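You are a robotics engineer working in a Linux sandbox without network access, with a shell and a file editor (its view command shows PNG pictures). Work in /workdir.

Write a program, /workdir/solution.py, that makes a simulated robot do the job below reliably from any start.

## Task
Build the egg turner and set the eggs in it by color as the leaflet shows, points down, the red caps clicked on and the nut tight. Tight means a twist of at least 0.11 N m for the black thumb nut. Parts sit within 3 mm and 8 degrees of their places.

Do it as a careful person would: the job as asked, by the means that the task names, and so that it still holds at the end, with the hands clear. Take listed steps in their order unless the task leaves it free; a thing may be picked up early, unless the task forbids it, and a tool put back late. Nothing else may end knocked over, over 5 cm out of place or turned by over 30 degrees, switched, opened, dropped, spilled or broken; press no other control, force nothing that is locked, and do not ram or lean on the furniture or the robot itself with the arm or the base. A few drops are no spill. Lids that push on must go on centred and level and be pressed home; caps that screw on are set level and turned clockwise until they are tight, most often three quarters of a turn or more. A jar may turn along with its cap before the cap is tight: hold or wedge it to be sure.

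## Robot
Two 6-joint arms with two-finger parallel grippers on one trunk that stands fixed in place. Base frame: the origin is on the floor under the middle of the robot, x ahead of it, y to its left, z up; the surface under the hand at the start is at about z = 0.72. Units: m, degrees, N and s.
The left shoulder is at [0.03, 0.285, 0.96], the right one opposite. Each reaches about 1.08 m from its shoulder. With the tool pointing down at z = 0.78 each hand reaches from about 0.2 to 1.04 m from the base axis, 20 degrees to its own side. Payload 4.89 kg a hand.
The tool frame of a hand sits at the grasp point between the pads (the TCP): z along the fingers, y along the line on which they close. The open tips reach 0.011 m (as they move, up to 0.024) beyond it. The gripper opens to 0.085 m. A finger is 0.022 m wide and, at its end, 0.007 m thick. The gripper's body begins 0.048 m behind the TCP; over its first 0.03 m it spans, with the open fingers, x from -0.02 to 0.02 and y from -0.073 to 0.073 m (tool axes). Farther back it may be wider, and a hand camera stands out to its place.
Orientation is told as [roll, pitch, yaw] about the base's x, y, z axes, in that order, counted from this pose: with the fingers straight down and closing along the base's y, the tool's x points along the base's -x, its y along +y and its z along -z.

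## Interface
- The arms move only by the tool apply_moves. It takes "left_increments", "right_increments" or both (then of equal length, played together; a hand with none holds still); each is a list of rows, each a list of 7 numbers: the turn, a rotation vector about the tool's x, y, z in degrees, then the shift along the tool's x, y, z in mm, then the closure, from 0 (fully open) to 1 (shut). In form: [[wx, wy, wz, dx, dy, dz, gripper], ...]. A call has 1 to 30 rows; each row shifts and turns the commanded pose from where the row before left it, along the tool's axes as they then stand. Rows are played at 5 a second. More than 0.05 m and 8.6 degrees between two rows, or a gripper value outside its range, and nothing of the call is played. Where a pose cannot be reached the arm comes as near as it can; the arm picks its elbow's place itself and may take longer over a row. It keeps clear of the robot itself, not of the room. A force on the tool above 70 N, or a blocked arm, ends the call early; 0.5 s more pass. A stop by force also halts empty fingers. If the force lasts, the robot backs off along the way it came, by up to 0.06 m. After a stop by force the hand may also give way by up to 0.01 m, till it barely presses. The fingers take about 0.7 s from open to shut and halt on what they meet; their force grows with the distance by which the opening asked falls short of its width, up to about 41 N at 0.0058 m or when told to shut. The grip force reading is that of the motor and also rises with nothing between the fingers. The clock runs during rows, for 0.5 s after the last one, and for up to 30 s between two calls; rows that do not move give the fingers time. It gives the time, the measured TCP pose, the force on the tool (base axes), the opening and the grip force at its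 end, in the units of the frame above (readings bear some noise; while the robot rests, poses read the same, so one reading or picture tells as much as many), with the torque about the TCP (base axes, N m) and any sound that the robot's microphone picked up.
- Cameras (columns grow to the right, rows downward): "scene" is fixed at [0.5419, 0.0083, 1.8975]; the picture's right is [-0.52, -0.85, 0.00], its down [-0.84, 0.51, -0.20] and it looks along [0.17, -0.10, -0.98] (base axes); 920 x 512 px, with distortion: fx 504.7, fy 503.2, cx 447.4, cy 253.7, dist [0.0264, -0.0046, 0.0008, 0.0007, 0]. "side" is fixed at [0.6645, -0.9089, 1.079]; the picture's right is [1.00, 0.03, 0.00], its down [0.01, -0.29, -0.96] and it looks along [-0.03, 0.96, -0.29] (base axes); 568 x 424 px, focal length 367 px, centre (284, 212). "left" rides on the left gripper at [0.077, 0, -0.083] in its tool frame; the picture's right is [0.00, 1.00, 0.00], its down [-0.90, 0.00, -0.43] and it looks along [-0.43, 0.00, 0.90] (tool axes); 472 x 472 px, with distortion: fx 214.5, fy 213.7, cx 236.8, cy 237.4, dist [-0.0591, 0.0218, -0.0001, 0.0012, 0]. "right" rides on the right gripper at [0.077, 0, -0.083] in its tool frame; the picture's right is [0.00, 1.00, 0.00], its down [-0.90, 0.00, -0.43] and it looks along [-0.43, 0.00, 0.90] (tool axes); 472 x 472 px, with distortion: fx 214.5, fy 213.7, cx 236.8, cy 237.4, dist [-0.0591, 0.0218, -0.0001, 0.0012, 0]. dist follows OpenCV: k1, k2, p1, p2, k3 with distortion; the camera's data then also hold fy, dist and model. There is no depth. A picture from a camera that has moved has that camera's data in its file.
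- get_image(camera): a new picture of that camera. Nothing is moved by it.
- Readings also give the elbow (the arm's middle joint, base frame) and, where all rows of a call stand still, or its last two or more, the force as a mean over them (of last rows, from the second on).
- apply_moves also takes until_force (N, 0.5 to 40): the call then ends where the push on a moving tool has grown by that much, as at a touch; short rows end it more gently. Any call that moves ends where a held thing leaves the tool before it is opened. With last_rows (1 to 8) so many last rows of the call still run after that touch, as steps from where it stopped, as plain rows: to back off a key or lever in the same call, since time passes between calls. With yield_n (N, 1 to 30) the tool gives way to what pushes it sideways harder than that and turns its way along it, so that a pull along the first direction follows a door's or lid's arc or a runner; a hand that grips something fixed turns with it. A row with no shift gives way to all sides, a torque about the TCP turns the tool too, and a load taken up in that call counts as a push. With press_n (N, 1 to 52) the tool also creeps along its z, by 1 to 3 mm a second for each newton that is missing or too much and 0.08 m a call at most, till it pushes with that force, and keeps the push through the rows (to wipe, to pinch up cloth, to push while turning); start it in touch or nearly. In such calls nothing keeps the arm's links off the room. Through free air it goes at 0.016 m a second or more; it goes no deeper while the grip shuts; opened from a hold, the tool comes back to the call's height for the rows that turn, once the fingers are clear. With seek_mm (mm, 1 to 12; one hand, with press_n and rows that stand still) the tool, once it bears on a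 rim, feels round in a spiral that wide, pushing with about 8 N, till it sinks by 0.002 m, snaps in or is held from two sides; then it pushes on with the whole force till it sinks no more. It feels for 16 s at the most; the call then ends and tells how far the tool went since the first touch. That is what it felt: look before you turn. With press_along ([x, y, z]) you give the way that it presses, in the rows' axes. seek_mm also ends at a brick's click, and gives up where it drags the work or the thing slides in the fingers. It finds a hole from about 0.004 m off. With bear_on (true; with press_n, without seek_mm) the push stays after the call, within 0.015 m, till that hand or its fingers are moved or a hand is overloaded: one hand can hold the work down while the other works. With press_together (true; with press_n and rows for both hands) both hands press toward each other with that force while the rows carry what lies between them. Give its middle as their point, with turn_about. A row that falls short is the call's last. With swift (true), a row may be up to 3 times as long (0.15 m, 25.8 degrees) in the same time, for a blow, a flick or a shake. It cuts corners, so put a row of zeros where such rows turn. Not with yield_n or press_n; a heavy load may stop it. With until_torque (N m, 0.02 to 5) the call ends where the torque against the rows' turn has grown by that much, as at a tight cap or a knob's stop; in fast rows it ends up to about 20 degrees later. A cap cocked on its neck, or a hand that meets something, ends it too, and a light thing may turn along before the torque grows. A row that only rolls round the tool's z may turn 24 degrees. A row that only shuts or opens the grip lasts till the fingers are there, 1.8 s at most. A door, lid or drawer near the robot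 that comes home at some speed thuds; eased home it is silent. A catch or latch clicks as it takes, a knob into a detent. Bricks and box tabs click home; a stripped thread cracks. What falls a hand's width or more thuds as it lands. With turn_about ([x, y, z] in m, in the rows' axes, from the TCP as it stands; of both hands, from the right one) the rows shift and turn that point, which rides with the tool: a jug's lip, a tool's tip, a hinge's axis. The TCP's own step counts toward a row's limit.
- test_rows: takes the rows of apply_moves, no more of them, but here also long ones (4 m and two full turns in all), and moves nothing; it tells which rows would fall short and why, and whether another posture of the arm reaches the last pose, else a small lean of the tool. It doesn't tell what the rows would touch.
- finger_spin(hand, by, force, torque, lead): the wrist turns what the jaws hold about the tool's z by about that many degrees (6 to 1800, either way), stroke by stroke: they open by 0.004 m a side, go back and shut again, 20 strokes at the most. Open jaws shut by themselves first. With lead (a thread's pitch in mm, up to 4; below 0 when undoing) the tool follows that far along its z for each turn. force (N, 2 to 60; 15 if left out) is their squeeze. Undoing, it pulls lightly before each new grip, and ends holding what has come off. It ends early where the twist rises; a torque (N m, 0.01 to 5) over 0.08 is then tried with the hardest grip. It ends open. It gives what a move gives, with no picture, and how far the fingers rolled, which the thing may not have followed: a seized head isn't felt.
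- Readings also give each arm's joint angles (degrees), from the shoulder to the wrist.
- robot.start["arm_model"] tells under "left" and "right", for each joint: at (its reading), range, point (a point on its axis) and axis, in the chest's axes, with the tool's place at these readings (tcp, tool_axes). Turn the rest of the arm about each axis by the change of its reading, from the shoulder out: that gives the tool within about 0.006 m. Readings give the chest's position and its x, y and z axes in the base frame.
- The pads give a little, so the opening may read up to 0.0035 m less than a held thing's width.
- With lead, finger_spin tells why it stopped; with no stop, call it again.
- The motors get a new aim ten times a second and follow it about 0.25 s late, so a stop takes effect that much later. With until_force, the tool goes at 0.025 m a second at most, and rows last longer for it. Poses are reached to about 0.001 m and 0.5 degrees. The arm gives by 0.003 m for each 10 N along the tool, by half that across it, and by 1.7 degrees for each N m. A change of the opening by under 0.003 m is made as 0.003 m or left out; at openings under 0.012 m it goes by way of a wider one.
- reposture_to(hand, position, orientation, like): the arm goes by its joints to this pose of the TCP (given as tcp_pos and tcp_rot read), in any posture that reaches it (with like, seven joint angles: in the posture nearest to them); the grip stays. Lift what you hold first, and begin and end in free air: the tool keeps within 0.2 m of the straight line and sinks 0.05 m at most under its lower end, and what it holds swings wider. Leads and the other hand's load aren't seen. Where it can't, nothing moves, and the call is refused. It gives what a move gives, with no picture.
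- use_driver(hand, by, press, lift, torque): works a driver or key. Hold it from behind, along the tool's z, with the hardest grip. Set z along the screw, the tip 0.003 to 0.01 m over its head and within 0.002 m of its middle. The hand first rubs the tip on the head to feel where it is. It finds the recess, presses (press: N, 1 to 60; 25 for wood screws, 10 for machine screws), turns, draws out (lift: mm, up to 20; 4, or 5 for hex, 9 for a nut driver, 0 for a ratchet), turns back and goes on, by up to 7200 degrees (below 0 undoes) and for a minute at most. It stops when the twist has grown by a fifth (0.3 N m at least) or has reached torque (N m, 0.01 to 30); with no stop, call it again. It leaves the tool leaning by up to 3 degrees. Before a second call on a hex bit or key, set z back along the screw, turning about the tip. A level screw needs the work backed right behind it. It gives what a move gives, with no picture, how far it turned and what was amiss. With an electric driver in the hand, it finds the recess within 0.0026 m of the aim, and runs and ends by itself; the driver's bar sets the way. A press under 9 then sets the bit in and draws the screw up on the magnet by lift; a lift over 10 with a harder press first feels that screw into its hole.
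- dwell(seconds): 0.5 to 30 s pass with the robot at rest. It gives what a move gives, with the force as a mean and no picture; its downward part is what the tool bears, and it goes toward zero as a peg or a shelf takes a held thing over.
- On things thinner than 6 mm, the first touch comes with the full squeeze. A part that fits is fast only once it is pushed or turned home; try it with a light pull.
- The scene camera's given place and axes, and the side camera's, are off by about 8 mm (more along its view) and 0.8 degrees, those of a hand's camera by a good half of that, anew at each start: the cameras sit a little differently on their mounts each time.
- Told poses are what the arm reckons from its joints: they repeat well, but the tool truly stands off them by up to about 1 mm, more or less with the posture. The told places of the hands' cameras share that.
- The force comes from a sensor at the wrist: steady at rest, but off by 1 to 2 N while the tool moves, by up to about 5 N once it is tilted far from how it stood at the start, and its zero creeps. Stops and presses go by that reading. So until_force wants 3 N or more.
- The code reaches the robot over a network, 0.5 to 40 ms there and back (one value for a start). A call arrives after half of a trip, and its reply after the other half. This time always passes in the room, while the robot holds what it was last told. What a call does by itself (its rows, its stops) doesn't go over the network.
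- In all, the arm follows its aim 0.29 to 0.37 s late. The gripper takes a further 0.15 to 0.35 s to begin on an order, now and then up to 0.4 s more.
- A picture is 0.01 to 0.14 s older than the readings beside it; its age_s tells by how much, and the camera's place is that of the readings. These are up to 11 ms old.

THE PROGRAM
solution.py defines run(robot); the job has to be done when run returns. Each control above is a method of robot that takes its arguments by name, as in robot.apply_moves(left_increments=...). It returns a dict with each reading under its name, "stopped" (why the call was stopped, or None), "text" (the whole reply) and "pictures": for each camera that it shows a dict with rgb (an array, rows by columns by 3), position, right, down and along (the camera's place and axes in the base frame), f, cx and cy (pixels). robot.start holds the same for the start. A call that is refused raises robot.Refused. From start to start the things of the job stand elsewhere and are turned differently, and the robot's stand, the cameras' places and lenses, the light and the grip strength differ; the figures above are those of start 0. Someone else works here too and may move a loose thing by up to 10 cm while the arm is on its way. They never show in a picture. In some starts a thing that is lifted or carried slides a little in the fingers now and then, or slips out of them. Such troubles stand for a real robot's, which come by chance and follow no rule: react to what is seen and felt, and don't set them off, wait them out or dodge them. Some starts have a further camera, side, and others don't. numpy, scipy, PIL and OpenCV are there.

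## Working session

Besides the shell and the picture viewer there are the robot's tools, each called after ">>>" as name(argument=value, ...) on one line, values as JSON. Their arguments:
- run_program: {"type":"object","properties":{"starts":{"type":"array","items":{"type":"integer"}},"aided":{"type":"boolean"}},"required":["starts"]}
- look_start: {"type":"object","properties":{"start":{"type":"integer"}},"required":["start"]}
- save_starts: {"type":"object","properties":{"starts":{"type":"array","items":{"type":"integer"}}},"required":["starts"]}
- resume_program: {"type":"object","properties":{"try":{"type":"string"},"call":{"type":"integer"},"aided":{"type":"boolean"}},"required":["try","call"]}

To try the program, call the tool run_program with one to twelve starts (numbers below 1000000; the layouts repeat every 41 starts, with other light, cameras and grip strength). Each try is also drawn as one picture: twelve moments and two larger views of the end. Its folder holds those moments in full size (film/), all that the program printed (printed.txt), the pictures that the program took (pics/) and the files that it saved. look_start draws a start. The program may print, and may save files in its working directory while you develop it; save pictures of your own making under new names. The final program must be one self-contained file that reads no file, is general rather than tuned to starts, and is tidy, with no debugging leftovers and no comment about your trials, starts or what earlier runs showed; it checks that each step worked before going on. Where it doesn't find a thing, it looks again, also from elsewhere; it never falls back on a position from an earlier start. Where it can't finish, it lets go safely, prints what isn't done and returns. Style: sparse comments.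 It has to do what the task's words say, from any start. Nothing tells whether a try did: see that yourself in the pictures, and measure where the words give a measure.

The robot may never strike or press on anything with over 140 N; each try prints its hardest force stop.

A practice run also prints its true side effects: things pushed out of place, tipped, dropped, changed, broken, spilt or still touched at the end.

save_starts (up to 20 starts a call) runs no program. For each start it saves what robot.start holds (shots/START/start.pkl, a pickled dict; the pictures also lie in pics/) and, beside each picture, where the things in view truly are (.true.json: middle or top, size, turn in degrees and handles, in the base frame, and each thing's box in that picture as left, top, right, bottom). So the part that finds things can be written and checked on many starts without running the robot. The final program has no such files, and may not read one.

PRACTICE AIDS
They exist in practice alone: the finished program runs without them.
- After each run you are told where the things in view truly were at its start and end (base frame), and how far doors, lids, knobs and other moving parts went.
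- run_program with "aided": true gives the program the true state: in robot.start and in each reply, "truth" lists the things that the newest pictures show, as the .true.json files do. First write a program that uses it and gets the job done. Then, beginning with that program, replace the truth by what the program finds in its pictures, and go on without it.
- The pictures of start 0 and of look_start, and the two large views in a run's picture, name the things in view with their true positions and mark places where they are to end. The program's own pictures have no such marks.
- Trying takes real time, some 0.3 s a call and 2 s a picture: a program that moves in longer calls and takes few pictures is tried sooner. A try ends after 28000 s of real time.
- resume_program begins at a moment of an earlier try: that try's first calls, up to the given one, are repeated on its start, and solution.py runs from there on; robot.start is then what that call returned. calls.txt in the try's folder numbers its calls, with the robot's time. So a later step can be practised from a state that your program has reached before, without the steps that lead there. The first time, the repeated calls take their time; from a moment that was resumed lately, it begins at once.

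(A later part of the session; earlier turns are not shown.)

```bash
cd /workdir; cat src/b_models.py; for f in dev/mk.sh dev/wrap.py dev/sab.py dev/lib.py dev/p4.py dev/tr.sh; do echo "=== $f"; cat $f; done
```

```text
# ---------------------------------------------------------------- the things

SLOTS = (-35.0, 35.0, 105.0)
EGG_ORDER = ("white", "blue", "brown")
LINK_X, POCKET_Y, RING_X = 75.0, -105.0, 37.0
MOTOR_SEAT, CRADLE_SEAT, TRUNNION, PIN_TOP, STUD_TOP, BAR_SEAT, BAR_TOP = 8.0, 20.0, 35.0, 64.0, 76.0, 66.0, 74.0
EGG_IN_RING, EGG_IN_CUP, EGG_DEPTH = 22.6, 38.3, 14.5
CUPS = [(x, y) for x in (-75.0, 0.0, 75.0) for y in (-37.5, 37.5)]
OPEN = 85.3


def frame_shape():
    solids = [Box((-94.4, 94.4), (-141.8, 141.8), (2.5, 6.4))]
    ends = np.r_[-65.2, np.add.outer(SLOTS, (-4.7, 4.7)).ravel(), 135.2].reshape(-1, 2)
    for s in (1, -1):
        solids += [Box((s * 79.6, s * 88.1), (-65.2, 135.2), (6.4, 51))]
        solids += [Box((s * 79.6, s * 88.1), end, (51, 62)) for end in ends]
        solids += [Box(LINK_X + s * np.array([15.6, 19]), POCKET_Y + np.array([-24, 24]), (6.4, 22)),
                   Box(LINK_X + np.array([-15.6, 15.6]), POCKET_Y + s * np.array([20.6, 24]), (6.4, 22))]
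    return Shape(solids, step=3.0)


def cradle_shape():
    solids = [Box((-15, 15), (-7, 7), (0, 8)), Tube(3, (45, PIN_TOP), pose(X * LINK_X))]
    for s in (1, -1):
        solids += [Tube(23, (0, 8), pose(X * s * RING_X), bore=17), Box((s * 59, s * 72), (-7, 7), (0, 8)),
                   Box((s * 72, s * 78), (-9, 9), (0, 45)),
                   Tube(3.5, (s * 78, s * 94), pose(Z * TRUNNION, turn(Y * 90)))]
    return Shape(solids)


def finger_drop(opening):
    """How much farther the pads stand out than when the jaws are wide open."""
    return np.sqrt(57.5 ** 2 - (opening / 2 - 5.65) ** 2) - 44


def pad_boxes(opening):
    h, d = opening / 2, finger_drop(opening)
    return [Box((-9.7, 9.7), (s * (h - 0.35), s * (h + 7.85)), (d - 26.5, d + 11.05)) for s in (1, -1)]


@functools.lru_cache(None)
def gripper_shape(opening):
    h, d = opening / 2, finger_drop(opening)
    solids = pad_boxes(opening) + [Box((-21, 21), (-38, 38), (-98, -53)), Tube(40, (-190, -96))]
    crank = np.array([0, 30.6, -83.5])
    knuckle = crank + turn(X * (37.8 - 1.04 * h)) @ Y * 31.8
    for s in (1, -1):
        solids += [Box((-8, 8), (s * (h + 7), s * (h + 14)), (d - 27, d - 6)),
                   Box((-14, 14), (s * (h + 2), s * (h + 31)), (d - 46, d - 26))]
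        for a, b, half in (((0, 13.2, -77.5), (0, h + 7.5, d - 33.5), 19.5), (knuckle, (0, h + 25.5, d - 40), 14),
                           (crank, knuckle, 14)):
            a, b = np.multiply([a, b], (1, s, 1))
            solids.append(Box((-half, half), (-6.8, 6.8), (-6, norm(b - a) + 6), pose(a, turn(swing(Z, b - a)))))
    return Shape(solids, step=4.0)


class Kind:
    """Period is the turn after which it looks the same (0: round); rests are the ways it can lie, and from its tips
    it sinks into a more upright one; above steel it has not its own colour; slant is how far off level (as a sine)
    the jaws may close on it; sag is the room left under it for sliding down in the fingers."""

    def __init__(self, name, shape, colour, period, rests=(), tips=(), steel=np.inf, sag=15.0):
        self.name, self.shape, self.colour, self.period, self.steel, self.sag = name, shape, colour, period, steel, sag
        self.rests, self.tips = ([pose(Z * -(shape.points @ R[2]).min(), R) for R in map(turn, turns)]
                                 for turns in (((0, 0, 0), *rests), tips))
        self.slant = 0.52 if shape.round else 0.76
        if not shape.round:
            self.rests[0] = np.eye(4)


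EGG_SHAPE = Shape([Ovoid(21.4, 28.5, 0.07)])
PADS = Kind("pads", Shape(pad_boxes(OPEN), step=1.0), "black", 180)
TOP = Kind("table top", Shape([Box((-400, 400), (-600, 600), (-30, 0))], step=50.0), "wood", 180)
FRAME = Kind("frame", frame_shape(), "white", 180)
LEAFLET = Kind("leaflet", Shape([Box((0, 9), (-205, 205), (0, 300), pose(R=turn(Y * 30))),
                                 Box((5, 180), (-205, 205), (0, 3))], step=8.0), "white", 360)
BOARD = Kind("egg board", Shape([Box((-110, 110), (-72, 72), (0, 8))]
                                + [Tube(24, (8, 24), pose((x, y, 0)), bore=18) for x, y in CUPS], step=3.0),
             "board", 180)
CRADLE = Kind("cradle", cradle_shape(), "yellow", 180, [X * 110.7, X * -110.7],
              tips=[X * 43, X * -43, X * 137, X * -137], steel=45.1)
MOTOR = Kind("motor", Shape([Box((-19.5, 19.5), (-14.4, 14.4), (0, 51.7)), Tube(11, (51.7, 57.6), rims=(57.6,)),
                             Tube(3, (57.6, STUD_TOP), rims=(STUD_TOP,))], step=1.5),
             "black", 180, [X * 90, Y * 90], steel=51.8, sag=22.0)
BAR = Kind("link bar", Shape([Box((-114, 114), (-7, 7), (0, 7)), Box((-20, 20), (-3, 3), (7, 22))],
                             [circle((x, 0, 7), 3.75, 1.2) for x in (-105, -35, 35, 105)]), "navy", 180, [X * 90])
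CAP = Kind("cap", Shape([Tube(7.8, (0, 12.5)), Tube(4.8, (12.5, 15.6), rims=(15.6,))],
                        [circle((0, 0, 0), 3, 1.0)], step=1.0), "red", 0, [Y * 90, Y * 180])
NUT = Kind("thumb nut", Shape([Tube(12.8, (0, 12.2)), Tube(11.8, (12.2, 13.6), bore=3, rims=(13.6,))], step=1.0),
           "black", 0, [Y * 90])
EGGS = [Kind(colour + " egg", EGG_SHAPE, colour, 0, [Y * 90], sag=8.0) for colour in EGG_ORDER]


class Thing:
    def __init__(self, kind, at):
        self.kind, self.shape, self.at = kind, kind.shape, at
        self.base, self.seat, self.lost, self.misses = None, None, False, 0

    @property
    def middle(self):
        return apply(self.at, self.shape.centre)

    @property
    def lean(self):
        return angle(self.at[:3, 2], Z)

    @property
    def points(self):
        return apply(self.at, self.shape.few)

    def distance(self, P):
        return self.shape.distance(apply(inv(self.at), P))
=== dev/mk.sh
#!/bin/bash
# mk.sh [extra files...]  -> solution.py with dev wrapper
cd /workdir; cat src/*.py dev/wrap.py "$@" > solution.py; python3 -c "import ast;ast.parse(open('solution.py').read())"
=== dev/wrap.py


# ---------------------------------------------------------------- dev only
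import pickle as _pickle, time as _time, traceback as _tb, os as _os
np.set_printoptions(precision=2, suppress=True, linewidth=220)
_LOG, _SNAPS, _TRACE, _JOB = [], {}, [], []
_KINDS = {k.name: k for k in [FRAME, LEAFLET, *LOOKS]}


def _say(*a):
    t = _JOB[0].active.reply['time_s'] if _JOB else 0
    _TRACE.append(f'[{len(_LOG)} {t}] ' + ' '.join(str(x) for x in a))
    if _os.environ.get('ECHO'): print(_TRACE[-1])


def _pack(r):
    r = dict(r)
    if r.get('pictures'):
        r['pictures'] = {c: {**p, 'rgb': cv2.imencode('.png', np.ascontiguousarray(p['rgb']))[1]} for c, p in r['pictures'].items() if c in ('left', 'right')}
    return r


class _Robot:
    def __init__(self, robot):
        self.robot, self.start, self.Refused = robot, robot.start, robot.Refused

    def __getattr__(self, name):
        def call(**kw):
            try:
                r = getattr(self.robot, name)(**kw)
            except self.Refused as e:
                _LOG.append((name, kw, {'refused': str(e)})); _say('REFUSED', name, e); raise
            _LOG.append((name, kw, r if REPLAY else _pack(r)))
            opts = {k: v for k, v in kw.items() if 'increments' not in k and k != 'press_along'}
            extra = {k: v for k, v in r.items() if not k.startswith(('left', 'right', 'chest')) and k not in ('text', 'pictures', 'truth', 'time_s') and v}
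            extra.pop('stops so far', 0)
            if name != 'get_image' and (extra or opts):
                s = 'right' if 'right_increments' in kw or kw.get('hand') == 'right' else 'left'
                lines = [l for l in r['text'].split('\n') if not l.startswith(('left', 'right', 'chest', 'time_s'))]
                _say('  ', name, opts, 'z %.1f' % (1000 * r[s + '_tcp_pos'][2]), 'F', r[s + '_ft_force'], 'open', r[s + '_opening'], ' | '.join(l[:70] if 'as was asked' in l else l for l in lines))
            return r
        return call


def _snap(job):
    idx = lambda t: None if t is None else next(i for i, x in enumerate(job.scene.things) if x is t)
    return _pickle.dumps(dict(things=[(t.kind.name, t.at, idx(t.base), t.seat, t.lost) for t in job.scene.things], table=job.scene.table,
        cams=[(a.camera.fix, a.camera.wood, a.bias, a.closure, idx(a.held), a.hold, getattr(a, 'gripped', 0)) for a in job.arms],
        active=job.arms.index(job.active), steps=[idx(s.thing) for s in job.steps], fast=[s.fast for s in job.steps]))


def _restore(job, blob):
    d = _pickle.loads(blob); sc = job.scene
    sc.things = [Thing(_KINDS[n], at) for n, at, *_ in d['things']]; get = lambda i: None if i is None else sc.things[i]
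    for t, (_, _, b, seat, lost) in zip(sc.things, d['things']): t.base, t.seat, t.lost = get(b), seat, lost
    sc.table, sc.frame = d['table'], sc.of(FRAME)[0]
    for a, c in zip(job.arms, d['cams']): a.camera.fix, a.camera.wood, a.bias, a.closure, h, a.hold, a.gripped = c; a.held = get(h)
    job.active, job.steps = job.arms[d['active']], leaflet_steps(sc.frame)
    for k, (s, i) in enumerate(zip(job.steps, d['steps'])):
        s.thing = get(i); s.fast = d['fast'][k] if 'fast' in d else s.fast or i is not None
        if 'fast' not in d and s.thing and not s.kind.period: sc.move(s.thing, s.pose(0))


def _rel(job, t):
    T = inv(job.scene.frame.at) @ t.at
    return f'{t.kind.name} {T[:3, 3]} lean {swing(Z, T[:3, 2])[:2]}' + (f' yaw {yaw_of(T):.1f}' if t.kind.period else '')


def _hook(cls, name, before=None, after=None):
    f = getattr(cls, name)
    def g(self, *a, **k):
        x = before(self, *a, **k) if before else None
        r = f(self, *a, **k)
        if after: after(self, r, x, *a, **k)
        return r
    setattr(cls, name, g)


def _attempt(job, step):
    _SNAPS[len(_LOG)] = _snap(job); _say('=== ATTEMPT', step.name)


_best_fit = best_fit
def best_fit(thing, views, prior, doubt, covers):
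    f = _best_fit(thing, views, prior, doubt, covers)
    if len(views) == 1 or prior is not FLAT or thing.kind is FRAME or _os.environ.get('ALLFITS'):
        _say(f'   fit {thing.kind.name} score {f.score:.2f} sharp {f.sharp:.2f} seen {f.seen:.2f} moved', f.thing.middle - thing.middle, turn_of(f.at[:3, :3] @ thing.at[:3, :3].T))
    return f


_hook(Job, '__init__', after=lambda j, r, x, *a: _JOB.insert(0, j))
_hook(Job, 'attempt', _attempt)
_hook(Job, 'pick', lambda j, p: _say(f' pick {p.arm.side} cost {p.cost:.1f} at', p.grasp[:3, 3], f'lean {angle(p.grasp[:3, 2], -Z):.0f} roll {p.arm.solve(p.grasp)[1]:.0f} thing lean {p.thing.lean:.0f}'),
      lambda j, r, x, p: _say(f' gripped {p.arm.gripped:.1f} force', p.arm.reply[p.arm.side + '_finger_force']))
_hook(Job, 'lower', after=lambda j, r, x, arm, *a, **k: _say(f' lowered to {r:.1f}', _rel(j, arm.held)))
_hook(Job, 'line_up', after=lambda j, r, x, arm, *a: _say(' lined up', r, _rel(j, arm.held)))
_hook(Job, 'insert', after=lambda j, r, x, arm, *a: _say(' inserted', r, _rel(j, arm.held)))
_hook(Job, 'slid', lambda j, arm, v: arm.held.at, lambda j, r, x, arm, v: r and _say(' SLID', arm.now[:3, :3].T @ (arm.held.middle - apply(x, arm.held.shape.centre)), arm.now[:3, :3].T @ difference(arm.held.at, x)[3:]))
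_hook(Job, 'review', lambda j: (_SNAPS.__setitem__(len(_LOG), _snap(j)), _say('=== REVIEW')), lambda j, r, x: [_say('  ', s.name, s.done, s.thing and _rel(j, s.thing)) for s in j.steps])
_hook(Job, 'rearrange', lambda j, t: (_SNAPS.setdefault(len(_LOG), _snap(j)), _say('== REARRANGE', t.kind.name, t.middle, f'lean {t.lean:.0f}')))
_hook(Job, 'take_bearings', after=lambda j, r, x: _say('== BEARINGS', j.scene.frame.at[:2, 3], yaw_of(j.scene.frame.at)))
_hook(Job, 'set_down', lambda j, *a: _say('== SET DOWN'))
_hook(Job, 'put', lambda j, arm, *a: arm.held, lambda j, r, t, *a: _say(' put', _rel(j, t)))
_hook(Job, 'search', lambda j, p, *a: j.scene.missing() and _say(' search', p, [k.name for k in j.scene.missing()]))
_hook(Scene, 'add', lambda s, t: _say('  add', t.kind.name, t.middle, f'lean {t.lean:.0f} yaw {yaw_of(t.at):.0f}'))
_hook(Mishap, '__init__', lambda m, *a: _say('!!! MISHAP', *a))
_work = Job.work
def _traced(job):
    try: _work(job)
    except Exception: _say(_tb.format_exc()); raise
Job.work = _traced
_run = run
RESUME = REPLAY = None


def run(robot):
    t0, r = _time.process_time(), _Robot(robot)
    if RESUME:
        old = _pickle.load(open(f'/workdir/runs/{RESUME[0]}/log.pkl', 'rb'))
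        r.start = {**old['start'], **{k: v for k, v in robot.start.items() if k != 'pictures'}}
        Job.survey = lambda j: _restore(j, old['snaps'][RESUME[1]])
    try:
        _run(r)
    except Exception:
        _say(_tb.format_exc()); print(_tb.format_exc()[-200:])
    _say('END cpu %.0f' % (_time.process_time() - t0))
    if not REPLAY:
        _pickle.dump(dict(start=r.start if RESUME else _pack(r.start), calls=_LOG, snaps=_SNAPS, resume=RESUME), open('log.pkl', 'wb'))
        open('trace.txt', 'w').write('\n'.join(_TRACE) + '\n')
=== dev/sab.py


# deliberate drops, to practise the recovery
_DROPS = {'brown egg': [1, 4], 'blue egg': [1, 4], 'white egg': [1, 4]}
_N, _play, _travel, _ARMED = collections.Counter(), Arm.play, Job.travel, []
def _trav(j, arm, goal):
    if arm.held:
        _N[arm.held.kind.name] += 1
        if _N[arm.held.kind.name] in _DROPS.get(arm.held.kind.name, ()): _ARMED.append(arm)
    return _travel(j, arm, goal)
def _sab(arm, poses, partner=None, **o):
    if arm not in _ARMED: return _play(arm, poses, partner, **o)
    _ARMED.clear(); rng = np.random.default_rng(int(abs(arm.now[0, 3]) * 1000))
    rows = arm.rows(poses); k = int(len(rows) * rng.uniform(0.5, 1.0)); rows = (rows + arm.still(6))[:k + 3]
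    for i in range(max(k - 1, 0), len(rows)): rows[i] = rows[i][:6] + [float(1 - (arm.gripped + 8) / OPEN)]
    rows += [[0] * 6 + [rows[-1][6]]] * 3
    for s in range(0, len(rows), 30): arm.note(arm.robot.apply_moves(**{arm.side + '_increments': rows[s:s + 30]}))
    _say('### DROPPED', arm.held.kind.name, arm.held.middle, arm.heard)
    arm.jaws(OPEN * (1 - arm.closure)); return 'left the tool'
Job.travel, Arm.play = _trav, _sab
=== dev/lib.py
import pickle,sys,glob,time,json,os
for f in sorted(glob.glob('/workdir/src/*.py')): exec(compile(open(f).read(),f,'exec'))
np.set_printoptions(precision=2,suppress=True,linewidth=200)
def load(path,cams=None):
    log=pickle.load(open(path,'rb')); cams=cams or {'left':Camera(),'right':Camera()}
    V=[]
    for l in log:
        v=View(l['pic'],cams[l['side']],l['read'][l['side']+'_opening']*1000); v.side,v.tag,v.truth=l['side'],l['tag'],l.get('truth'); V.append(v)
    return V,cams
def grid(ims,cols,out='/tmp/a.png'):
    ims=list(ims)
    while len(ims)%cols: ims.append(ims[0]*0)
    cv2.imwrite(out,np.vstack([np.hstack(ims[i:i+cols]) for i in range(0,len(ims),cols)])[...,::-1])
def draw(v,things,size=500,pad=15,full=False,text='',others=(),all_edges=True,gamma=0.7):
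    pts=[]
    for t in things:
        P,M,o=t.shape.edges(apply(inv(t.at),v.eye)); ok,uv=v.shows(apply(t.at,P),v.cover([x for x in others if x is not t])); k=v.inside(uv,0)&(apply(inv(v.at)@t.at,P)[:,2]>10)&(o|all_edges); pts.append((uv[k],o[k],ok[k]))
    uv,o,ok=joined(pts) if pts else (np.zeros((0,2)),[],[])
    lo,hi=(np.zeros(2),v.size*1.) if full or not len(uv) else (np.maximum(uv.min(0)-pad,0),np.minimum(uv.max(0)+pad,471)); s=size/(hi-lo).max()
    im=cv2.warpAffine((255*(v.image/255.)**gamma).astype(np.uint8),np.array([[s,0,-lo[0]*s],[0,s,-lo[1]*s]]),(size,size),flags=cv2.INTER_CUBIC)
    for p,a,k in zip((uv-lo)*s,o,ok): cv2.circle(im,(int(p[0]*16),int(p[1]*16)),9 if full else 14,((0,255,0) if a else (255,0,255)) if k else (255,0,0),-1,cv2.LINE_AA,4)
    cv2.putText(im,text,(4,14),0,0.5,(255,255,0),1); return im
PAL=dict(wood=(120,90,50),white=(255,255,255),blue=(120,220,255),navy=(0,0,255),red=(255,0,0),board=(90,0,60),black=(0,0,0),yellow=(255,255,0),brown=(135,40,-50))
def classes(v): return np.clip(sum(v.colour(k)[...,None]*np.array(c) for k,c in PAL.items()),0,255).astype(np.uint8)
KINDS={'cradle':CRADLE,'motor':MOTOR,'bar':BAR,'cap':CAP,'nut':NUT,'frame':FRAME,'board':BOARD}
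def true_things(truth):
    out=[]
    for t in truth:
        w=t['name'].split(); k=EGGS[EGG_ORDER.index(w[0])] if w[-1]=='egg' else KINDS[w[-1]]
        R=turn(Z*(t['yaw']+90*(k in(CRADLE,FRAME)))); c=np.array(t['centre'])*1000
        th=Thing(k,pose(c-R@k.shape.centre*(1,1,1) - (0,0,0),R)); th.tilt=t['tilt']; out.append(th)
    return out
def unpack(r):
    r=dict(r)
    if r.get('pictures'): r['pictures']={c:{**p,'rgb':cv2.imdecode(p['rgb'],1)} for c,p in r['pictures'].items()}
    return r
def getlog(run): return pickle.load(open(f'/workdir/runs/{run}/log.pkl','rb'))
def rpose(r,side): return pose(1000*np.array(r[side+'_tcp_pos']),Rotation.from_euler("xyz", r[side + "_tcp_rot"], degrees=True).as_matrix()@DOWN)
KN={k.name:k for k in [FRAME,LEAFLET,*LOOKS]}
def snapat(log,call):
    k=max([k for k in log['snaps'] if k<=call] or [min(log['snaps'])]); d=pickle.loads(log['snaps'][k]); S=Scene()
    S.things=[Thing(KN[n],at) for n,at,*_ in d['things']]
    for t,x in zip(S.things,d['things']): t.lost=x[4]
    S.frame,S.table=S.things[0],d['table']; cams={}
    for s,c in zip(('left','right'),d['cams']): cams[s]=Camera(); cams[s].fix,cams[s].wood=c[:2]
    return S,cams
def viewat(log,call,cams):
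    r=unpack(log['calls'][call-1][2]); (s,p),=r['pictures'].items()
    o=next((c[2][s+'_opening'] for c in log['calls'][call-1::-1] if s+'_opening' in c[2]),0.085)
    v=View(p,cams[s],o*1000); v.side=s; return v
def drawmap(v,things,name,**k):
    im=v.image; v.image=np.dstack([v.colour(name)*255]*3); out=draw(v,things,gamma=1,**k); v.image=im; return out
=== dev/p4.py
# low_route dry run for eggs, motor and nut: p4.py "[layouts]"
import sys; _a=sys.argv; __name__='x'; exec(open('/workdir/dev/p1.py').read())
def dry(job,plan,goal):
    arm,thing=plan.arm,plan.thing; hold=hold_of(plan.grasp,thing); S=job.scene
    _,i,o=best_place(arm,thing,hold,goal,plan.pinch.width,S.besides(thing),arm.solve(plan.grasp)[1]); s=''
    if carried_low(thing):
        arm.reading=raised(plan.grasp,thing.kind.sag-4); arm.held,arm.hold,arm.opening=thing,hold,plan.pinch.width; t=time.time()
        P=low_route(arm,raised(goal.pose(i),goal.entry+thing.kind.sag)@inv(hold),S,thing.kind.sag); t=time.time()-t; arm.held=None
        if P is None: s='NONE'
        else:
            load=apply(hold,thing.shape.few); h=np.array([apply(T,load)[:,2].min()-TABLE for T in P])
            fine=[T for A,B in zip(P,P[1:]) for T in arm.between(A,B,3.0)]
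            fine=[T for T in fine if norm((T-P[0])[:2,3])>4]
            g=[gap_to(apply(raised(T,1-thing.kind.sag),load),S.besides(thing),9.) for T in fine]
            s=f'(h{h.max():.0f} hi{(h>40).sum()} g{min(g):.1f})'
    thing.at=goal.pose(i); thing.base=goal.base; T=thing.at@inv(hold); arm.reading=raised(T,55); job.active=arm
    return arm.side[0].upper()+s
for n in eval(_a[1]):
    job,ok=layout(n); S=job.scene; job.steps=leaflet_steps(S.frame); pre=[]
    for step in job.steps:
        for k in range(2):
            L=[t for t in S.of(step.kind) if t.kind in EGGS and t.lean>20]
            if L: pre.append(rearr(job,L[0],step) or 'FAIL')
    out=[dostep(job,step) for step in job.steps]
    print(n,*pre,'|',out[3],*out[8:],'FAIL' if 'FAIL' in ''.join(out) else '',flush=True)
=== dev/tr.sh
#!/bin/bash
# tr.sh run from to : condensed trace
awk -F'[][ ]' -v a=$2 -v b=$3 '$2>=a && $2<=b' /workdir/runs/$1/trace.txt | sed 's/ *|* *stops so far: [0-9]*, the hardest at [0-9]* N//' | grep -v "  fit \|gripped\|lined up True\|inserted True\|apply_moves.*open [0-9.]* *$\|until_force': 5} z" | sed 's/; the commanded pose.*//' | cut -c1-170
```

```bash
cd /workdir; cat src/c_vision.py | sed -n 95,321p; cat src/d_arm.py
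```

```text
        for shape, at in [(gripper_shape(round(self.opening)), self.tool)] + [(t.shape, t.at) for t in things]:
            key = (id(shape), np.round(inv(self.at) @ at, 4).tobytes())
            if key not in self.depths:
                self.depths = dict(list(self.depths.items())[-40:])
                self.depths[key] = self.depth_of(shape, at, width, height)
            depth = np.minimum(depth, self.depths[key])
        return cv2.erode(depth, np.ones((2 * grow + 1,) * 2, np.uint8))

    def depth_of(self, shape, at, width, height):
        depth = np.full((height, width), 1e4, np.float32)
        for solid, back in zip(shape.solids, shape.backs):
            P = apply(inv(self.at) @ at @ solid.at, solid.corners())
            if P[:, 2].max() < 1:
                continue
            uv = self.pixels(P) / 2
            lo = np.clip(uv.min(0) - 4, 0, (width, height)).astype(int) if P[:, 2].min() > 1 else (0, 0)
            hi = np.clip(uv.max(0) + 5, 0, (width, height)).astype(int) if P[:, 2].min() > 1 else (width, height)
            window = depth[lo[1]:hi[1], lo[0]:hi[0]]
            if window.size:
                local = back @ inv(at)
                D = self.rays(2 * np.dstack(np.meshgrid(range(lo[0], hi[0]), range(lo[1], hi[1]))))
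                t = solid.hit(apply(local, self.eye), D @ local[:3, :3].T)[0]
                np.minimum(window, t.reshape(window.shape), out=window, casting="unsafe")
        return depth

    def shows(self, P, cover):
        """Which points of the room are in the picture and not hidden, and their pixels."""
        local = apply(inv(self.at), P)
        uv = self.pixels(local)
        free = sample(cover, uv / 2, cv2.INTER_NEAREST) > norm(local) - 2.5
        return free & self.inside(uv) & (local[:, 2] > 20), uv


def sample(image, uv, how=cv2.INTER_LINEAR):
    uv = np.asarray(uv, np.float32)
    grid = uv.reshape(-1, 2)
    grid = np.vstack([grid, np.zeros((256 - len(grid) % 256, 2), np.float32)]).reshape(-1, 256, 2)
    out = cv2.remap(image, grid, None, how, borderMode=cv2.BORDER_REPLICATE)
    return out.reshape(-1, *image.shape[2:])[:uv.size // 2].reshape(*uv.shape[:-1], *image.shape[2:])


class Edges:
    """A thing's edges in one view, each paired with the picture's edge nearest across it."""

    def __init__(self, view, thing, cover, reach):
        self.view, back = view, inv(view.at)
        reach = round(2 * reach) / 2
        P, M, outer = thing.shape.edges(apply(inv(thing.at), view.eye))
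        self.count = outer.sum()
        keep = (outer | (reach < 3)) & view.shows(apply(thing.at, P), cover)[0]
        self.points, self.outer = P[keep], outer[keep]
        self.tinted = self.outer & (self.points[:, 2] < thing.kind.steel)
        P, M = apply(back @ thing.at, self.points), M[keep] @ (back @ thing.at)[:3, :3].T
        uv = view.pixels(P)
        along = unit(view.pixels(P + 0.2 * unit(np.cross(M, P))) - uv)
        n = np.stack([-along[:, 1], along[:, 0]], 1)
        n *= np.sign(((view.pixels(P + 0.2 * M) - uv) * n).sum(1))[:, None]
        t = np.arange(-reach - 2, reach + 2.01, 0.5)
        grid = uv[:, None] + t[:, None] * n[:, None]
        profile = sum(sample(view.image, grid + s * along[:, None]) for s in (-0.8, 0, 0.8)) / 3
        slope = 2 * norm(ndimage.gaussian_filter1d(profile, 1.2, axis=1, order=1, mode="nearest"))
        slope *= 120 / (profile.mean((1, 2))[:, None] + 40)
        own = sample(view.colour(thing.kind.colour), grid)
        step = own[:, :-8] - own[:, 8:]
        if thing.kind.colour == "brown":
            step = np.maximum(step, 0.2 * sample(view.colour("wood"), grid[:, :-8]))
        peak = (slope[:, 4:-4] >= slope[:, 3:-5]) & (slope[:, 4:-4] > slope[:, 5:-3])
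        score = np.sqrt(slope[:, 4:-4]) * peak * np.exp(-0.5 * (t[4:-4] / reach) ** 2)
        score *= np.where(self.tinted[:, None], np.clip(step, 0.1, 1), 1)
        rows, k = np.arange(len(P)), score.argmax(1)
        a, b, c = (slope[rows, k + j] for j in (3, 4, 5))
        self.offset = t[k + 4] + 0.25 * np.clip((a - c) / np.minimum(a - 2 * b + c, -1e-6), -1, 1)
        self.found, self.normal = uv + self.offset[:, None] * n, n
        self.strength, self.step = b * (score[rows, k] > 0), step[rows, k]
        self.weight = np.clip(self.strength / 8 - 0.2, 0, 1)
        self.weight = self.weight * np.where(self.tinted, np.clip(2 * self.step, 0.3, 1), 0.5)
        self.weight *= np.minimum(1, thing.shape.step * view.f[0] / norm(P) / 1.5)
        self.scale = np.full(len(P), max(0.35, reach / 4))

    def terms(self, at):
        """Misses in pixels, and their rates for shifts and turns of the thing (room axes) and of the camera."""
        view = self.view
        W = apply(at, self.points)
        P = apply(inv(view.at), W)
        uv = view.pixels(P)
        g = np.stack([((view.pixels(P + 0.01 * e) - uv) * self.normal).sum(1) * 100 for e in (X, Y, Z)], 1)
        G = g @ view.at[:3, :3].T
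        return (((uv - self.found) * self.normal).sum(1), np.hstack([G, np.radians(np.cross(W - at[:3, 3], G))]),
                -np.hstack([g, np.radians(np.cross(P, g))]))


def robust_step(J, miss, weight, prior, gone, scale):
    step = np.zeros(len(gone))
    for _ in range(6):
        w = weight / (1 + ((miss + J @ step) / scale) ** 2)
        H = (J.T * w) @ J + prior
        step = -np.linalg.solve(H, (J.T * w) @ miss + prior @ gone)
    return step


def stiffness(give, axes=np.eye(3)):
    both = np.kron(np.eye(2), axes)
    return both @ np.diag(1 / np.asarray(give, float) ** 2) @ both.T


FLAT = stiffness((30, 30, 0.3, 0.02, 0.02, 30))
LOOSE = stiffness((30, 30, 30, 40, 40, 40))


def reach_in(view, thing, doubt):
    return float(np.clip(doubt * view.f[0] / norm(thing.middle - view.eye), 1.5, 14))


def doubts(doubt):
    return [*np.geomspace(doubt, 1.0, int(np.log(doubt) / 0.45) + 2), 0.8]


class Fit:
    """Moves a copy of the thing, about doubt off, till its edges lie on those in the pictures. Blur makes outlines
    swell or shrink a little, which is fitted along."""

    def __init__(self, thing, views, prior, doubt, covers):
        self.thing, gone = Thing(thing.kind, thing.at), np.zeros(7)
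        prior = linalg.block_diag(prior, 1 / 0.2 ** 2)
        for off in doubts(doubt):
            self.edges = [Edges(v, self.thing, c, reach_in(v, thing, off)) for v, c in zip(views, covers)]
            miss, J, _ = joined(e.terms(self.at) for e in self.edges)
            weight, scale, outer = joined((e.weight, e.scale, e.outer) for e in self.edges)
            miss, J = miss + gone[6] * outer, np.c_[J, outer]
            step = robust_step(J, miss, weight, prior, gone, scale)
            self.thing.at, gone = moved(self.at, step[:6]), gone + step
        miss += J @ step
        tinted, contrast, strength = joined((e.tinted, e.step, e.strength) for e in self.edges)
        good = np.exp(-0.5 * (miss / 0.7) ** 2) * np.clip(strength / 3 - 0.5, 0, 1)
        self.seen = sum(e.outer.sum() / max(e.count, 1) for e in self.edges)
        self.sharp = good[tinted].sum() / (tinted.sum() + 3)
        self.score = (good * np.clip(contrast / 0.35, 0, 1))[tinted].sum() / (tinted.sum() + 3)
        self.cost = weight @ np.log1p((miss / 0.35) ** 2) / max(weight.sum(), 1e-6)

    @property
    def at(self):
        return self.thing.at


def calibrate(camera, views, frame):
    """Finds how the camera sits, from the frame and the open pads in views at several rolls. Gives the frame's fit."""
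    frame, gone = Thing(frame.kind, frame.at), np.zeros(12)
    prior = np.diag(1 / np.array([30, 30, 0.3, 0.01, 0.01, 30, 6, 6, 6, 0.6, 0.6, 0.6]) ** 2)
    gone[2:5] = frame.at[2, 3] - TABLE, *swing(Z, frame.at[:3, 2])[:2]
    gone[6:] = *camera.fix[:3, 3], *turn_of(camera.fix[:3, :3])
    for off in (14, 12, 9, 6, 4, 2.5, 1.5, 1, 1):
        terms = []
        for view in views:
            cover = view.cover([], 2 + 2 * (off > 6))
            edges = Edges(view, frame, cover, reach_in(view, frame, off))
            terms.append((*edges.terms(frame.at), edges.weight, edges.scale))
            if off < 3:
                pads = Edges(view, Thing(PADS, view.tool), np.full_like(cover, 1e4), 1.5 * off)
                miss, J, K = pads.terms(view.tool)
                terms.append((miss, 0 * J, K, 0.4 * pads.weight * pads.outer * (pads.points[:, 2] > -8), pads.scale))
        miss, J, K, weight, scale = joined(terms)
        step = robust_step(np.hstack([J, K]), miss, weight, prior, gone, scale)
        frame.at, camera.fix, gone = moved(frame.at, step[:6]), camera.fix @ twist(step[6:]), gone + step
    return Fit(frame, views, FLAT, 1.5, [view.cover([]) for view in views])


class Sweep:
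    """The views laid onto level planes over a patch of the table, in which to look for a kind of thing."""

    def __init__(self, views, things, lo, hi, cell=3.0):
        self.views, self.lo, self.cell = views, np.asarray(lo, float), cell
        self.xy = np.dstack(np.meshgrid(*(np.arange(a, b, cell) for a, b in zip(lo, hi)), indexing="ij"))
        self.covers, self.planes = [v.cover(things, 2) for v in views], {}

    def layer(self, colour, z):
        """The mean and the least of that colour over the views, less a half; zero where nothing is seen."""
        shape = self.xy.shape[:2]
        if z not in self.planes:
            P = np.c_[self.xy.reshape(-1, 2), np.full(np.prod(shape), TABLE + z)]
            self.planes[z] = [(seen.reshape(shape) * (300 / norm(P - v.eye).reshape(shape)).astype(np.float32) ** 2,
                               uv.reshape(*shape, 2).astype(np.float32))
                              for v, cover in zip(self.views, self.covers) for seen, uv in [v.shows(P, cover)]]
        weights = np.array([w for w, _ in self.planes[z]])
        values = np.array([cv2.remap(v.colour(colour), uv, None, cv2.INTER_LINEAR) - 0.5
                           for v, (_, uv) in zip(self.views, self.planes[z])])
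        total = weights.sum(0)
        least = np.where(weights > 0, values, 0.5).min(0) * (total > 0)
        return ((weights * values).sum(0) / (total + 1e-6)).astype(np.float32), least.astype(np.float32)

    def within(self, corners):
        mask = np.zeros(self.xy.shape[:2], np.uint8)
        cv2.fillConvexPoly(mask, np.round((corners - self.lo)[:, ::-1] / self.cell).astype(np.int32), 1)
        return mask > 0

    def stencil(self, kind, at, z, rim):
        n = int((kind.shape.radius + norm(apply(at, kind.shape.centre)[:2]) + rim) / self.cell) + 2
        xy = np.dstack(np.meshgrid(*[np.arange(-n, n + 1) * self.cell] * 2, indexing="ij")).reshape(-1, 2)
        P = apply(inv(at), np.c_[xy, np.full(len(xy), z)])
        d = kind.shape.distance(P).reshape(2 * n + 1, -1)
        inner = (d < 0.1) & (P[:, 2] < kind.steel).reshape(d.shape)
        gap = cv2.distanceTransform((d >= 0.1).astype(np.uint8), cv2.DIST_L2, 3)
        return inner.astype(np.float32), ((gap > 0) & (gap <= rim / self.cell)).astype(np.float32)

    def search(self, kind, rests, heights, count, where=None, rim=9.0, span=None, colour=None):
        """The likeliest poses, turned within the span if one is given, best first, each with its match from -1 to 1."""
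        layers = [self.layer(colour or kind.colour, z) for z in heights]
        best, poses, which = np.full(self.xy.shape[:2], -2, np.float32), [], np.zeros(self.xy.shape[:2], int)
        for rest in rests:
            stencils = [self.stencil(kind, rest, z, rim) for z in heights]
            inner, outer = (sum(s[k].sum() for s in stencils) for k in (0, 1))
            period = kind.period if abs(rest[2, 2]) > 0.9 else 360
            for yaw in np.arange(*(span or (0, period or 1)), np.clip(600 / kind.shape.radius, 4, 30)):
                score = 0
                for (mean, least), (a, b) in zip(layers, stencils):
                    if a.any():
                        spin = cv2.getRotationMatrix2D((len(a) // 2,) * 2, float(yaw), 1)
                        a, b = (cv2.warpAffine(k, spin, k.shape) for k in (a / inner, b / outer))
                        score = score + cv2.filter2D(mean, -1, a, borderType=cv2.BORDER_CONSTANT) \
                            - cv2.filter2D(least, -1, b, borderType=cv2.BORDER_CONSTANT)
                which[score > best], best = len(poses), np.maximum(best, score)
                poses.append(flat(0, 0, TABLE, yaw) @ rest)
        if where is not None:
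            best[~where] = -2
        apart = 2 * int(min(kind.shape.radius, 30) * 0.8 / self.cell) + 1
        peaks = np.argwhere((best == ndimage.maximum_filter(best, apart)) & (best > 0.1))
        peaks = sorted(map(tuple, peaks), key=lambda p: -best[p])[:count]
        return [(Thing(kind, shifted(poses[which[p]], (*self.xy[p], 0))), float(best[p])) for p in peaks]


# ---------------------------------------------------------------- arms

DOWN = np.diag([-1.0, 1.0, -1.0])
UPPER_ARM, FOREARM, WRIST_OFFSET, WRIST_LINK, HAND = 425.0, 392.0, 134.0, 100.0, 242.0


def hand_pose(p, yaw=0.0, pitch=0.0):
    """Pitch leans the hand about its closing axis; above zero the camera's side goes down."""
    return pose(p, turn(Z * yaw) @ turn(Y * -pitch) @ DOWN)


def backed(T, by):
    """A tool pose moved up as steeply as the plane between its jaws allows."""
    return shifted(T, unit(Z - T[2, 1] * T[:3, 1]) * by)


class Arm:
    """Joints stick a little short of their aim, so moves start between the pose asked and the one reached."""

    def __init__(self, robot, side):
        self.robot, self.side = robot, side
        self.sign = 1 if side == "left" else -1
        base = robot.start["arm_model"][side]["point"][0]
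        self.shoulder = 1000 * (np.array(base) + robot.start["chest position"])
        self.camera, self.bias, self.miss, self.closure = Camera(), np.zeros(6), np.zeros(6), 0.0
        self.held, self.hold, self.gripped, self.heard = None, None, 0.0, ""
        self.read(robot.start)

    def read(self, reply):
        R = Rotation.from_euler("xyz", reply[self.side + "_tcp_rot"], degrees=True).as_matrix() @ DOWN
        self.reply, self.reading = reply, pose(1000 * np.array(reply[self.side + "_tcp_pos"]), R)
        self.opening = 1000 * reply[self.side + "_opening"]
        self.heard += str(reply.get("heard") or "")
        if self.held:
            self.held.at = self.now @ self.hold

    @property
    def now(self):
        return moved(self.reading, self.bias)

    def look(self):
        """Takes a picture; its camera's place also trims the readings of the tool's pose."""
        view = View(self.robot.get_image(camera=self.side)["pictures"][self.side], self.camera, self.opening)
        self.bias = difference(view.tool, self.reading)
        if self.held:
            self.held.at = self.now @ self.hold
        return view

    def solve(self, T):
        """Inverse kinematics: the reach left over, the wrist's roll, the arm's azimuth and its joints' places."""
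        z = T[:3, 2]
        wrist = T[:3, 3] - HAND * z - self.shoulder
        azimuth = np.arctan2(wrist[1], wrist[0]) + self.sign * np.arcsin(WRIST_OFFSET / max(norm(wrist[:2]), 150))
        out, across = np.array([[np.cos(azimuth), np.sin(azimuth), 0], [-np.sin(azimuth), np.cos(azimuth), 0]])
        link = unit(np.cross(z, across))
        end = wrist - WRIST_LINK * link
        span = np.hypot(end @ out, end[2])
        roll = -np.degrees(np.arctan2(link @ T[:3, 1], -link @ T[:3, 0]))
        slack = min(UPPER_ARM + FOREARM - span, span - 220, 300 * (0.85 - abs(z @ across)))
        lift = np.arctan2(end[2], end @ out) + np.arccos(
            np.clip((span ** 2 + UPPER_ARM ** 2 - FOREARM ** 2) / (2 * span * UPPER_ARM), -1, 1))
        elbow = UPPER_ARM * (np.cos(lift) * out + np.sin(lift) * Z)
        joints = self.shoulder + np.array([wrist, end, end + self.sign * WRIST_OFFSET * across, elbow])
        return slack, roll, np.degrees(azimuth), joints

    def reaches(self, T, slack=2.0):
        left, roll = self.solve(T)[:2]
        return left >= slack and abs(roll) <= 171

    def within_reach(self, T, slack=3.0):
        for _ in range(4):
            left = self.solve(T)[0]
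            if left >= slack - 0.3 or norm(T[:2, 3] - self.shoulder[:2]) < 600:
                break
            T = shifted(T, unit((self.shoulder - T[:3, 3]) * (1, 1, 0)) * (slack - left))
        return T

    def coordinates(self, T):
        """Place, lean and yaw of a pose, the yaw counted the way the wrist can turn."""
        lean = swing(-Z, T[:3, 2])
        yaw = yaw_of(turn(-lean) @ T[:3, :3] @ DOWN)
        _, roll, azimuth, _ = self.solve(T)
        return np.r_[T[:3, 3], lean[:2], azimuth + roll + wrap(yaw - azimuth - roll)]

    @staticmethod
    def pose_at(c):
        return pose(c[:3], turn([c[3], c[4], 0]) @ turn(Z * c[5]) @ DOWN)

    def between(self, A, B, step=45.0, spin=8.0):
        a, b = self.coordinates(A), self.coordinates(B)
        count = int(np.ceil(max(norm((b - a)[:3]) / step, (norm((b - a)[3:5]) + abs((b - a)[5])) / spin, 1e-6)))
        return [self.within_reach(self.pose_at(a + (b - a) * k / count), 0.5) for k in range(1, count)] + [B]

    def rows(self, poses):
        out, last = [], moved(self.now, 0.7 * self.miss)
        for T in poses:
            step = inv(last) @ T
            w = turn_of(step[:3, :3])
            parts = int(np.ceil(max(norm(step[:3, 3]) / 49.5, norm(w) / 8.5, 1e-6)))
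            for k in range(parts):
                shift = turn(w * k / parts).T @ step[:3, 3] / parts
                out.append([*np.round(np.r_[w / parts, shift], 5).tolist(), self.closure])
            last = T
        return out

    def still(self, count):
        return [[0, 0, 0, 0, 0, 0, self.closure]] * count

    def note(self, reply, asked=None):
        self.read(reply)
        reached = asked is not None and not reply["stopped"] and within(asked, self.now, 3, 1.2)
        self.miss = difference(asked, self.now) if reached else np.zeros(6)

    def play(self, poses, partner=None, **options):
        """Moves through the poses; partner is the other arm with its poses. Gives why it stopped, if it did."""
        paths = dict([(self, poses)] + ([partner] if partner else []))
        plans = {arm: arm.rows(path) for arm, path in paths.items()}
        count = max(map(len, plans.values())) + 1
        for start in range(0, count, 30):
            batch = {arm.side + "_increments": (rows + arm.still(count))[start:min(count, start + 30)]
                     for arm, rows in plans.items()}
            reply = self.robot.apply_moves(**batch, **options)
            for arm, path in paths.items():
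                arm.note(reply, path[-1])
            if reply["stopped"]:
                break
        return reply["stopped"]

    def go(self, T, step=45.0, **options):
        return self.play(self.between(self.now, T, step), **options)

    def rise(self, height):
        """Goes up; open jaws keep to their plane so as not to brush what lies between them."""
        return self.play([self.within_reach((raised if self.held else backed)(self.now, h), 1.0)
                          for h in np.linspace(0, height, int(height / 30) + 2)[1:]])

    def shape_jaws(self, opening):
        self.closure = float(np.clip(1 - opening / OPEN, 0, 1))

    def jaws(self, opening):
        self.shape_jaws(opening)
        asked = moved(self.now, self.miss)
        self.note(self.robot.apply_moves(**{self.side + "_increments": self.still(1)}), asked)

    def press(self, force, rows, **options):
        down = (self.now[:3, :3].T @ -Z).tolist()
        self.note(self.robot.apply_moves(**{self.side + "_increments": self.still(rows)}, press_n=force,
                                         press_along=down, **options))

    def spin(self, degrees, torque, pitch):
        """Turns what is between the jaws clockwise and leaves them open. Gives why it stopped, if it did."""
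        self.note(self.robot.finger_spin(hand=self.side, by=degrees, force=15, torque=torque, lead=pitch))
        self.shape_jaws(self.opening)
        return self.reply["stopped"] or ""
```

```bash
cd /workdir; ls runs/*/log.pkl | wc -l; ls runs/*/log.pkl | tail -50 | cut -d/ -f2 | tr '\n' ' '; df -h /workdir | tail -1; cat dev/p1.py | head -60
```

```text
104
020_start174 020_start177 020_start180 020_start183 020_start193 020_start195 020_start201 021_start174 026_start1014 026_start1016 026_start1019 026_start1025 026_start1031 026_start1037 026_start1044 026_start1045 026_start1064 026_start1074 026_start1077 026_start193 027_start1037 028_start1037 029_start1002 029_start1012 029_start1061 029_start1067 029_start1075 029_start210 029_start220 029_start226 029_start228 029_start229 029_start238 029_start243 030_start1067 031_start1009 031_start1011 031_start1013 031_start1078 031_start246 031_start250 031_start253 031_start265 031_start273 031_start278 031_start281 031_start300 033_start441 033_start448 034_start448 /dev/vda        252G   12G   70G  14% /
exec(open('/workdir/dev/lib.py').read())
class R0: pass
def layout(n):
    r=R0(); r.start=pickle.load(open(f'shots/{n}/start.pkl','rb')); job=Job(r); S=job.scene
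    tr=json.load(open(f'shots/{n}/pics/000_scene.true.json'))['things']; names=[t['name'] for t in tr]
    T=true_things(tr)
    for t,d in zip(T,tr):
        if t.kind in EGGS:
            t.at=pose(t.at[:3,3],turn(Z*d['yaw'])@turn(Y*d['tilt']))
        else: t.at[2,3]=TABLE
    fr=[t for t in T if t.kind is FRAME]
    f=f'/tmp/lay{n}.pkl'
    if not os.path.exists(f):
        V=[View(r.start['pictures'][a.side],a.camera,85) for a in job.arms]
        sw=Sweep(V, [], (300, -600), (1300, 900), 8.0)
        fits=[Fit(Thing(FRAME,flat(*t.at[:2,3],TABLE,0)),[v],FLAT,16,[v.cover([])]) for t,_ in sw.search(FRAME, FRAME.rests, (3, 20, 40), 3, rim=24) for v in V]
        b=max(fits,key=lambda f:f.score*min(f.seen,.6)); print('   frame score %.2f'%b.score); S.frame=b.thing; S.things=[S.frame]; S.find_table(V); pickle.dump((S.frame.at,S.leaflet and S.leaflet.at,S.table),open(f,'wb'))
    F,Lf,tab=pickle.load(open(f,'rb'))
    S.frame=Thing(FRAME,flat(*F[:2,3],TABLE,yaw_of(F))); S.leaflet=Thing(LEAFLET,Lf if Lf is not None else flat(F[0,3]+230,F[1,3],TABLE,0))
    S.things=[S.frame,S.leaflet]+[t for t in T if t.kind is not FRAME]; S.table=tab
    if n==36: S.frame.at=flat(790,100); S.leaflet.at=flat(1010,60)
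    S.table=cv2.convexHull(np.float32([(x,y) for x in (440,1240) for y in (F[1,3]-600,F[1,3]+600)]))[:,0]
    if not S.of(BOARD):
        cup=[(t,d) for t,d in zip(T,tr) if t.kind in EGGS and abs(t.at[2,3]-758)<1.5]
        V=[View(r.start['pictures'][a.side],a.camera,85) for a in job.arms]
        b=Sweep(V,[S.frame,S.leaflet],(400,-600),(1100,500)).search(BOARD,BOARD.rests,(6,20),1)[0][0]
        if cup:
            b.at=flat(*b.at[:2,3],TABLE,cup[0][1]['yaw']); C=apply(b.at,[(*xy,0) for xy in CUPS]); d=(cup[0][0].middle-C)*(1,1,0); b.at=shifted(b.at,d[norm(d).argmin()])
        S.things.append(b)
    return job,Lf is not None
def dry(job,plan,goal):
    arm,thing=plan.arm,plan.thing; hold=hold_of(plan.grasp,thing)
    _,i,o=best_place(arm,thing,hold,goal,plan.pinch.width,job.scene.besides(thing),arm.solve(plan.grasp)[1])
    thing.at=goal.pose(i); thing.base=goal.base; T=thing.at@inv(hold); arm.reading=raised(T,55); job.active=arm
    a,b=angle(plan.grasp[:3,2],-Z),angle(T[:3,2],-Z)
    return arm.side[0].upper()+(f'{a:.0f}/{b:.0f}' if max(a,b)>1 else '')
def rearr(job,t,step):
    for so in job.stopovers(t) if can_take(job.arms,t,job.scene) else ():
        at,t.at=t.at,so.pose(0); onward=angle(at[:3,2],Z)>20 or job.plan([t],job.step_for(t)); t.at=at
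        plan=onward and job.plan([t],so)
        if plan: return dry(job,plan,so)+'>'
def dostep(job,step,only=None):
    s=''; S=job.scene
    for k in range(4):
        free=only or [t for t in S.besides(*[x.thing for x in job.steps]) if t.kind is step.kind]
        plan=job.plan([t for t in free if t.lean<20],step)
        if plan: step.thing=plan.thing; return s+dry(job,plan,step)
        r=next(filter(None,(rearr(job,t,step) for t in free)),None)
        if not r: break
        s+=r
    return s+'FAIL'
if __name__=='__main__':
  for n in eval(sys.argv[1]):
    job,ok=layout(n); S=job.scene; job.steps=leaflet_steps(S.frame); out=[]; t0=time.time(); pre=[]
    for step in job.steps[::-1]:
        for k in range(3):
            L=[t for t in S.of(step.kind) if t.kind in EGGS and t.lean>20]
            if L: pre.append(rearr(job,L[0],step) or 'FAIL')
    if len(sys.argv)>2:
        rng=np.random.default_rng(n)
```

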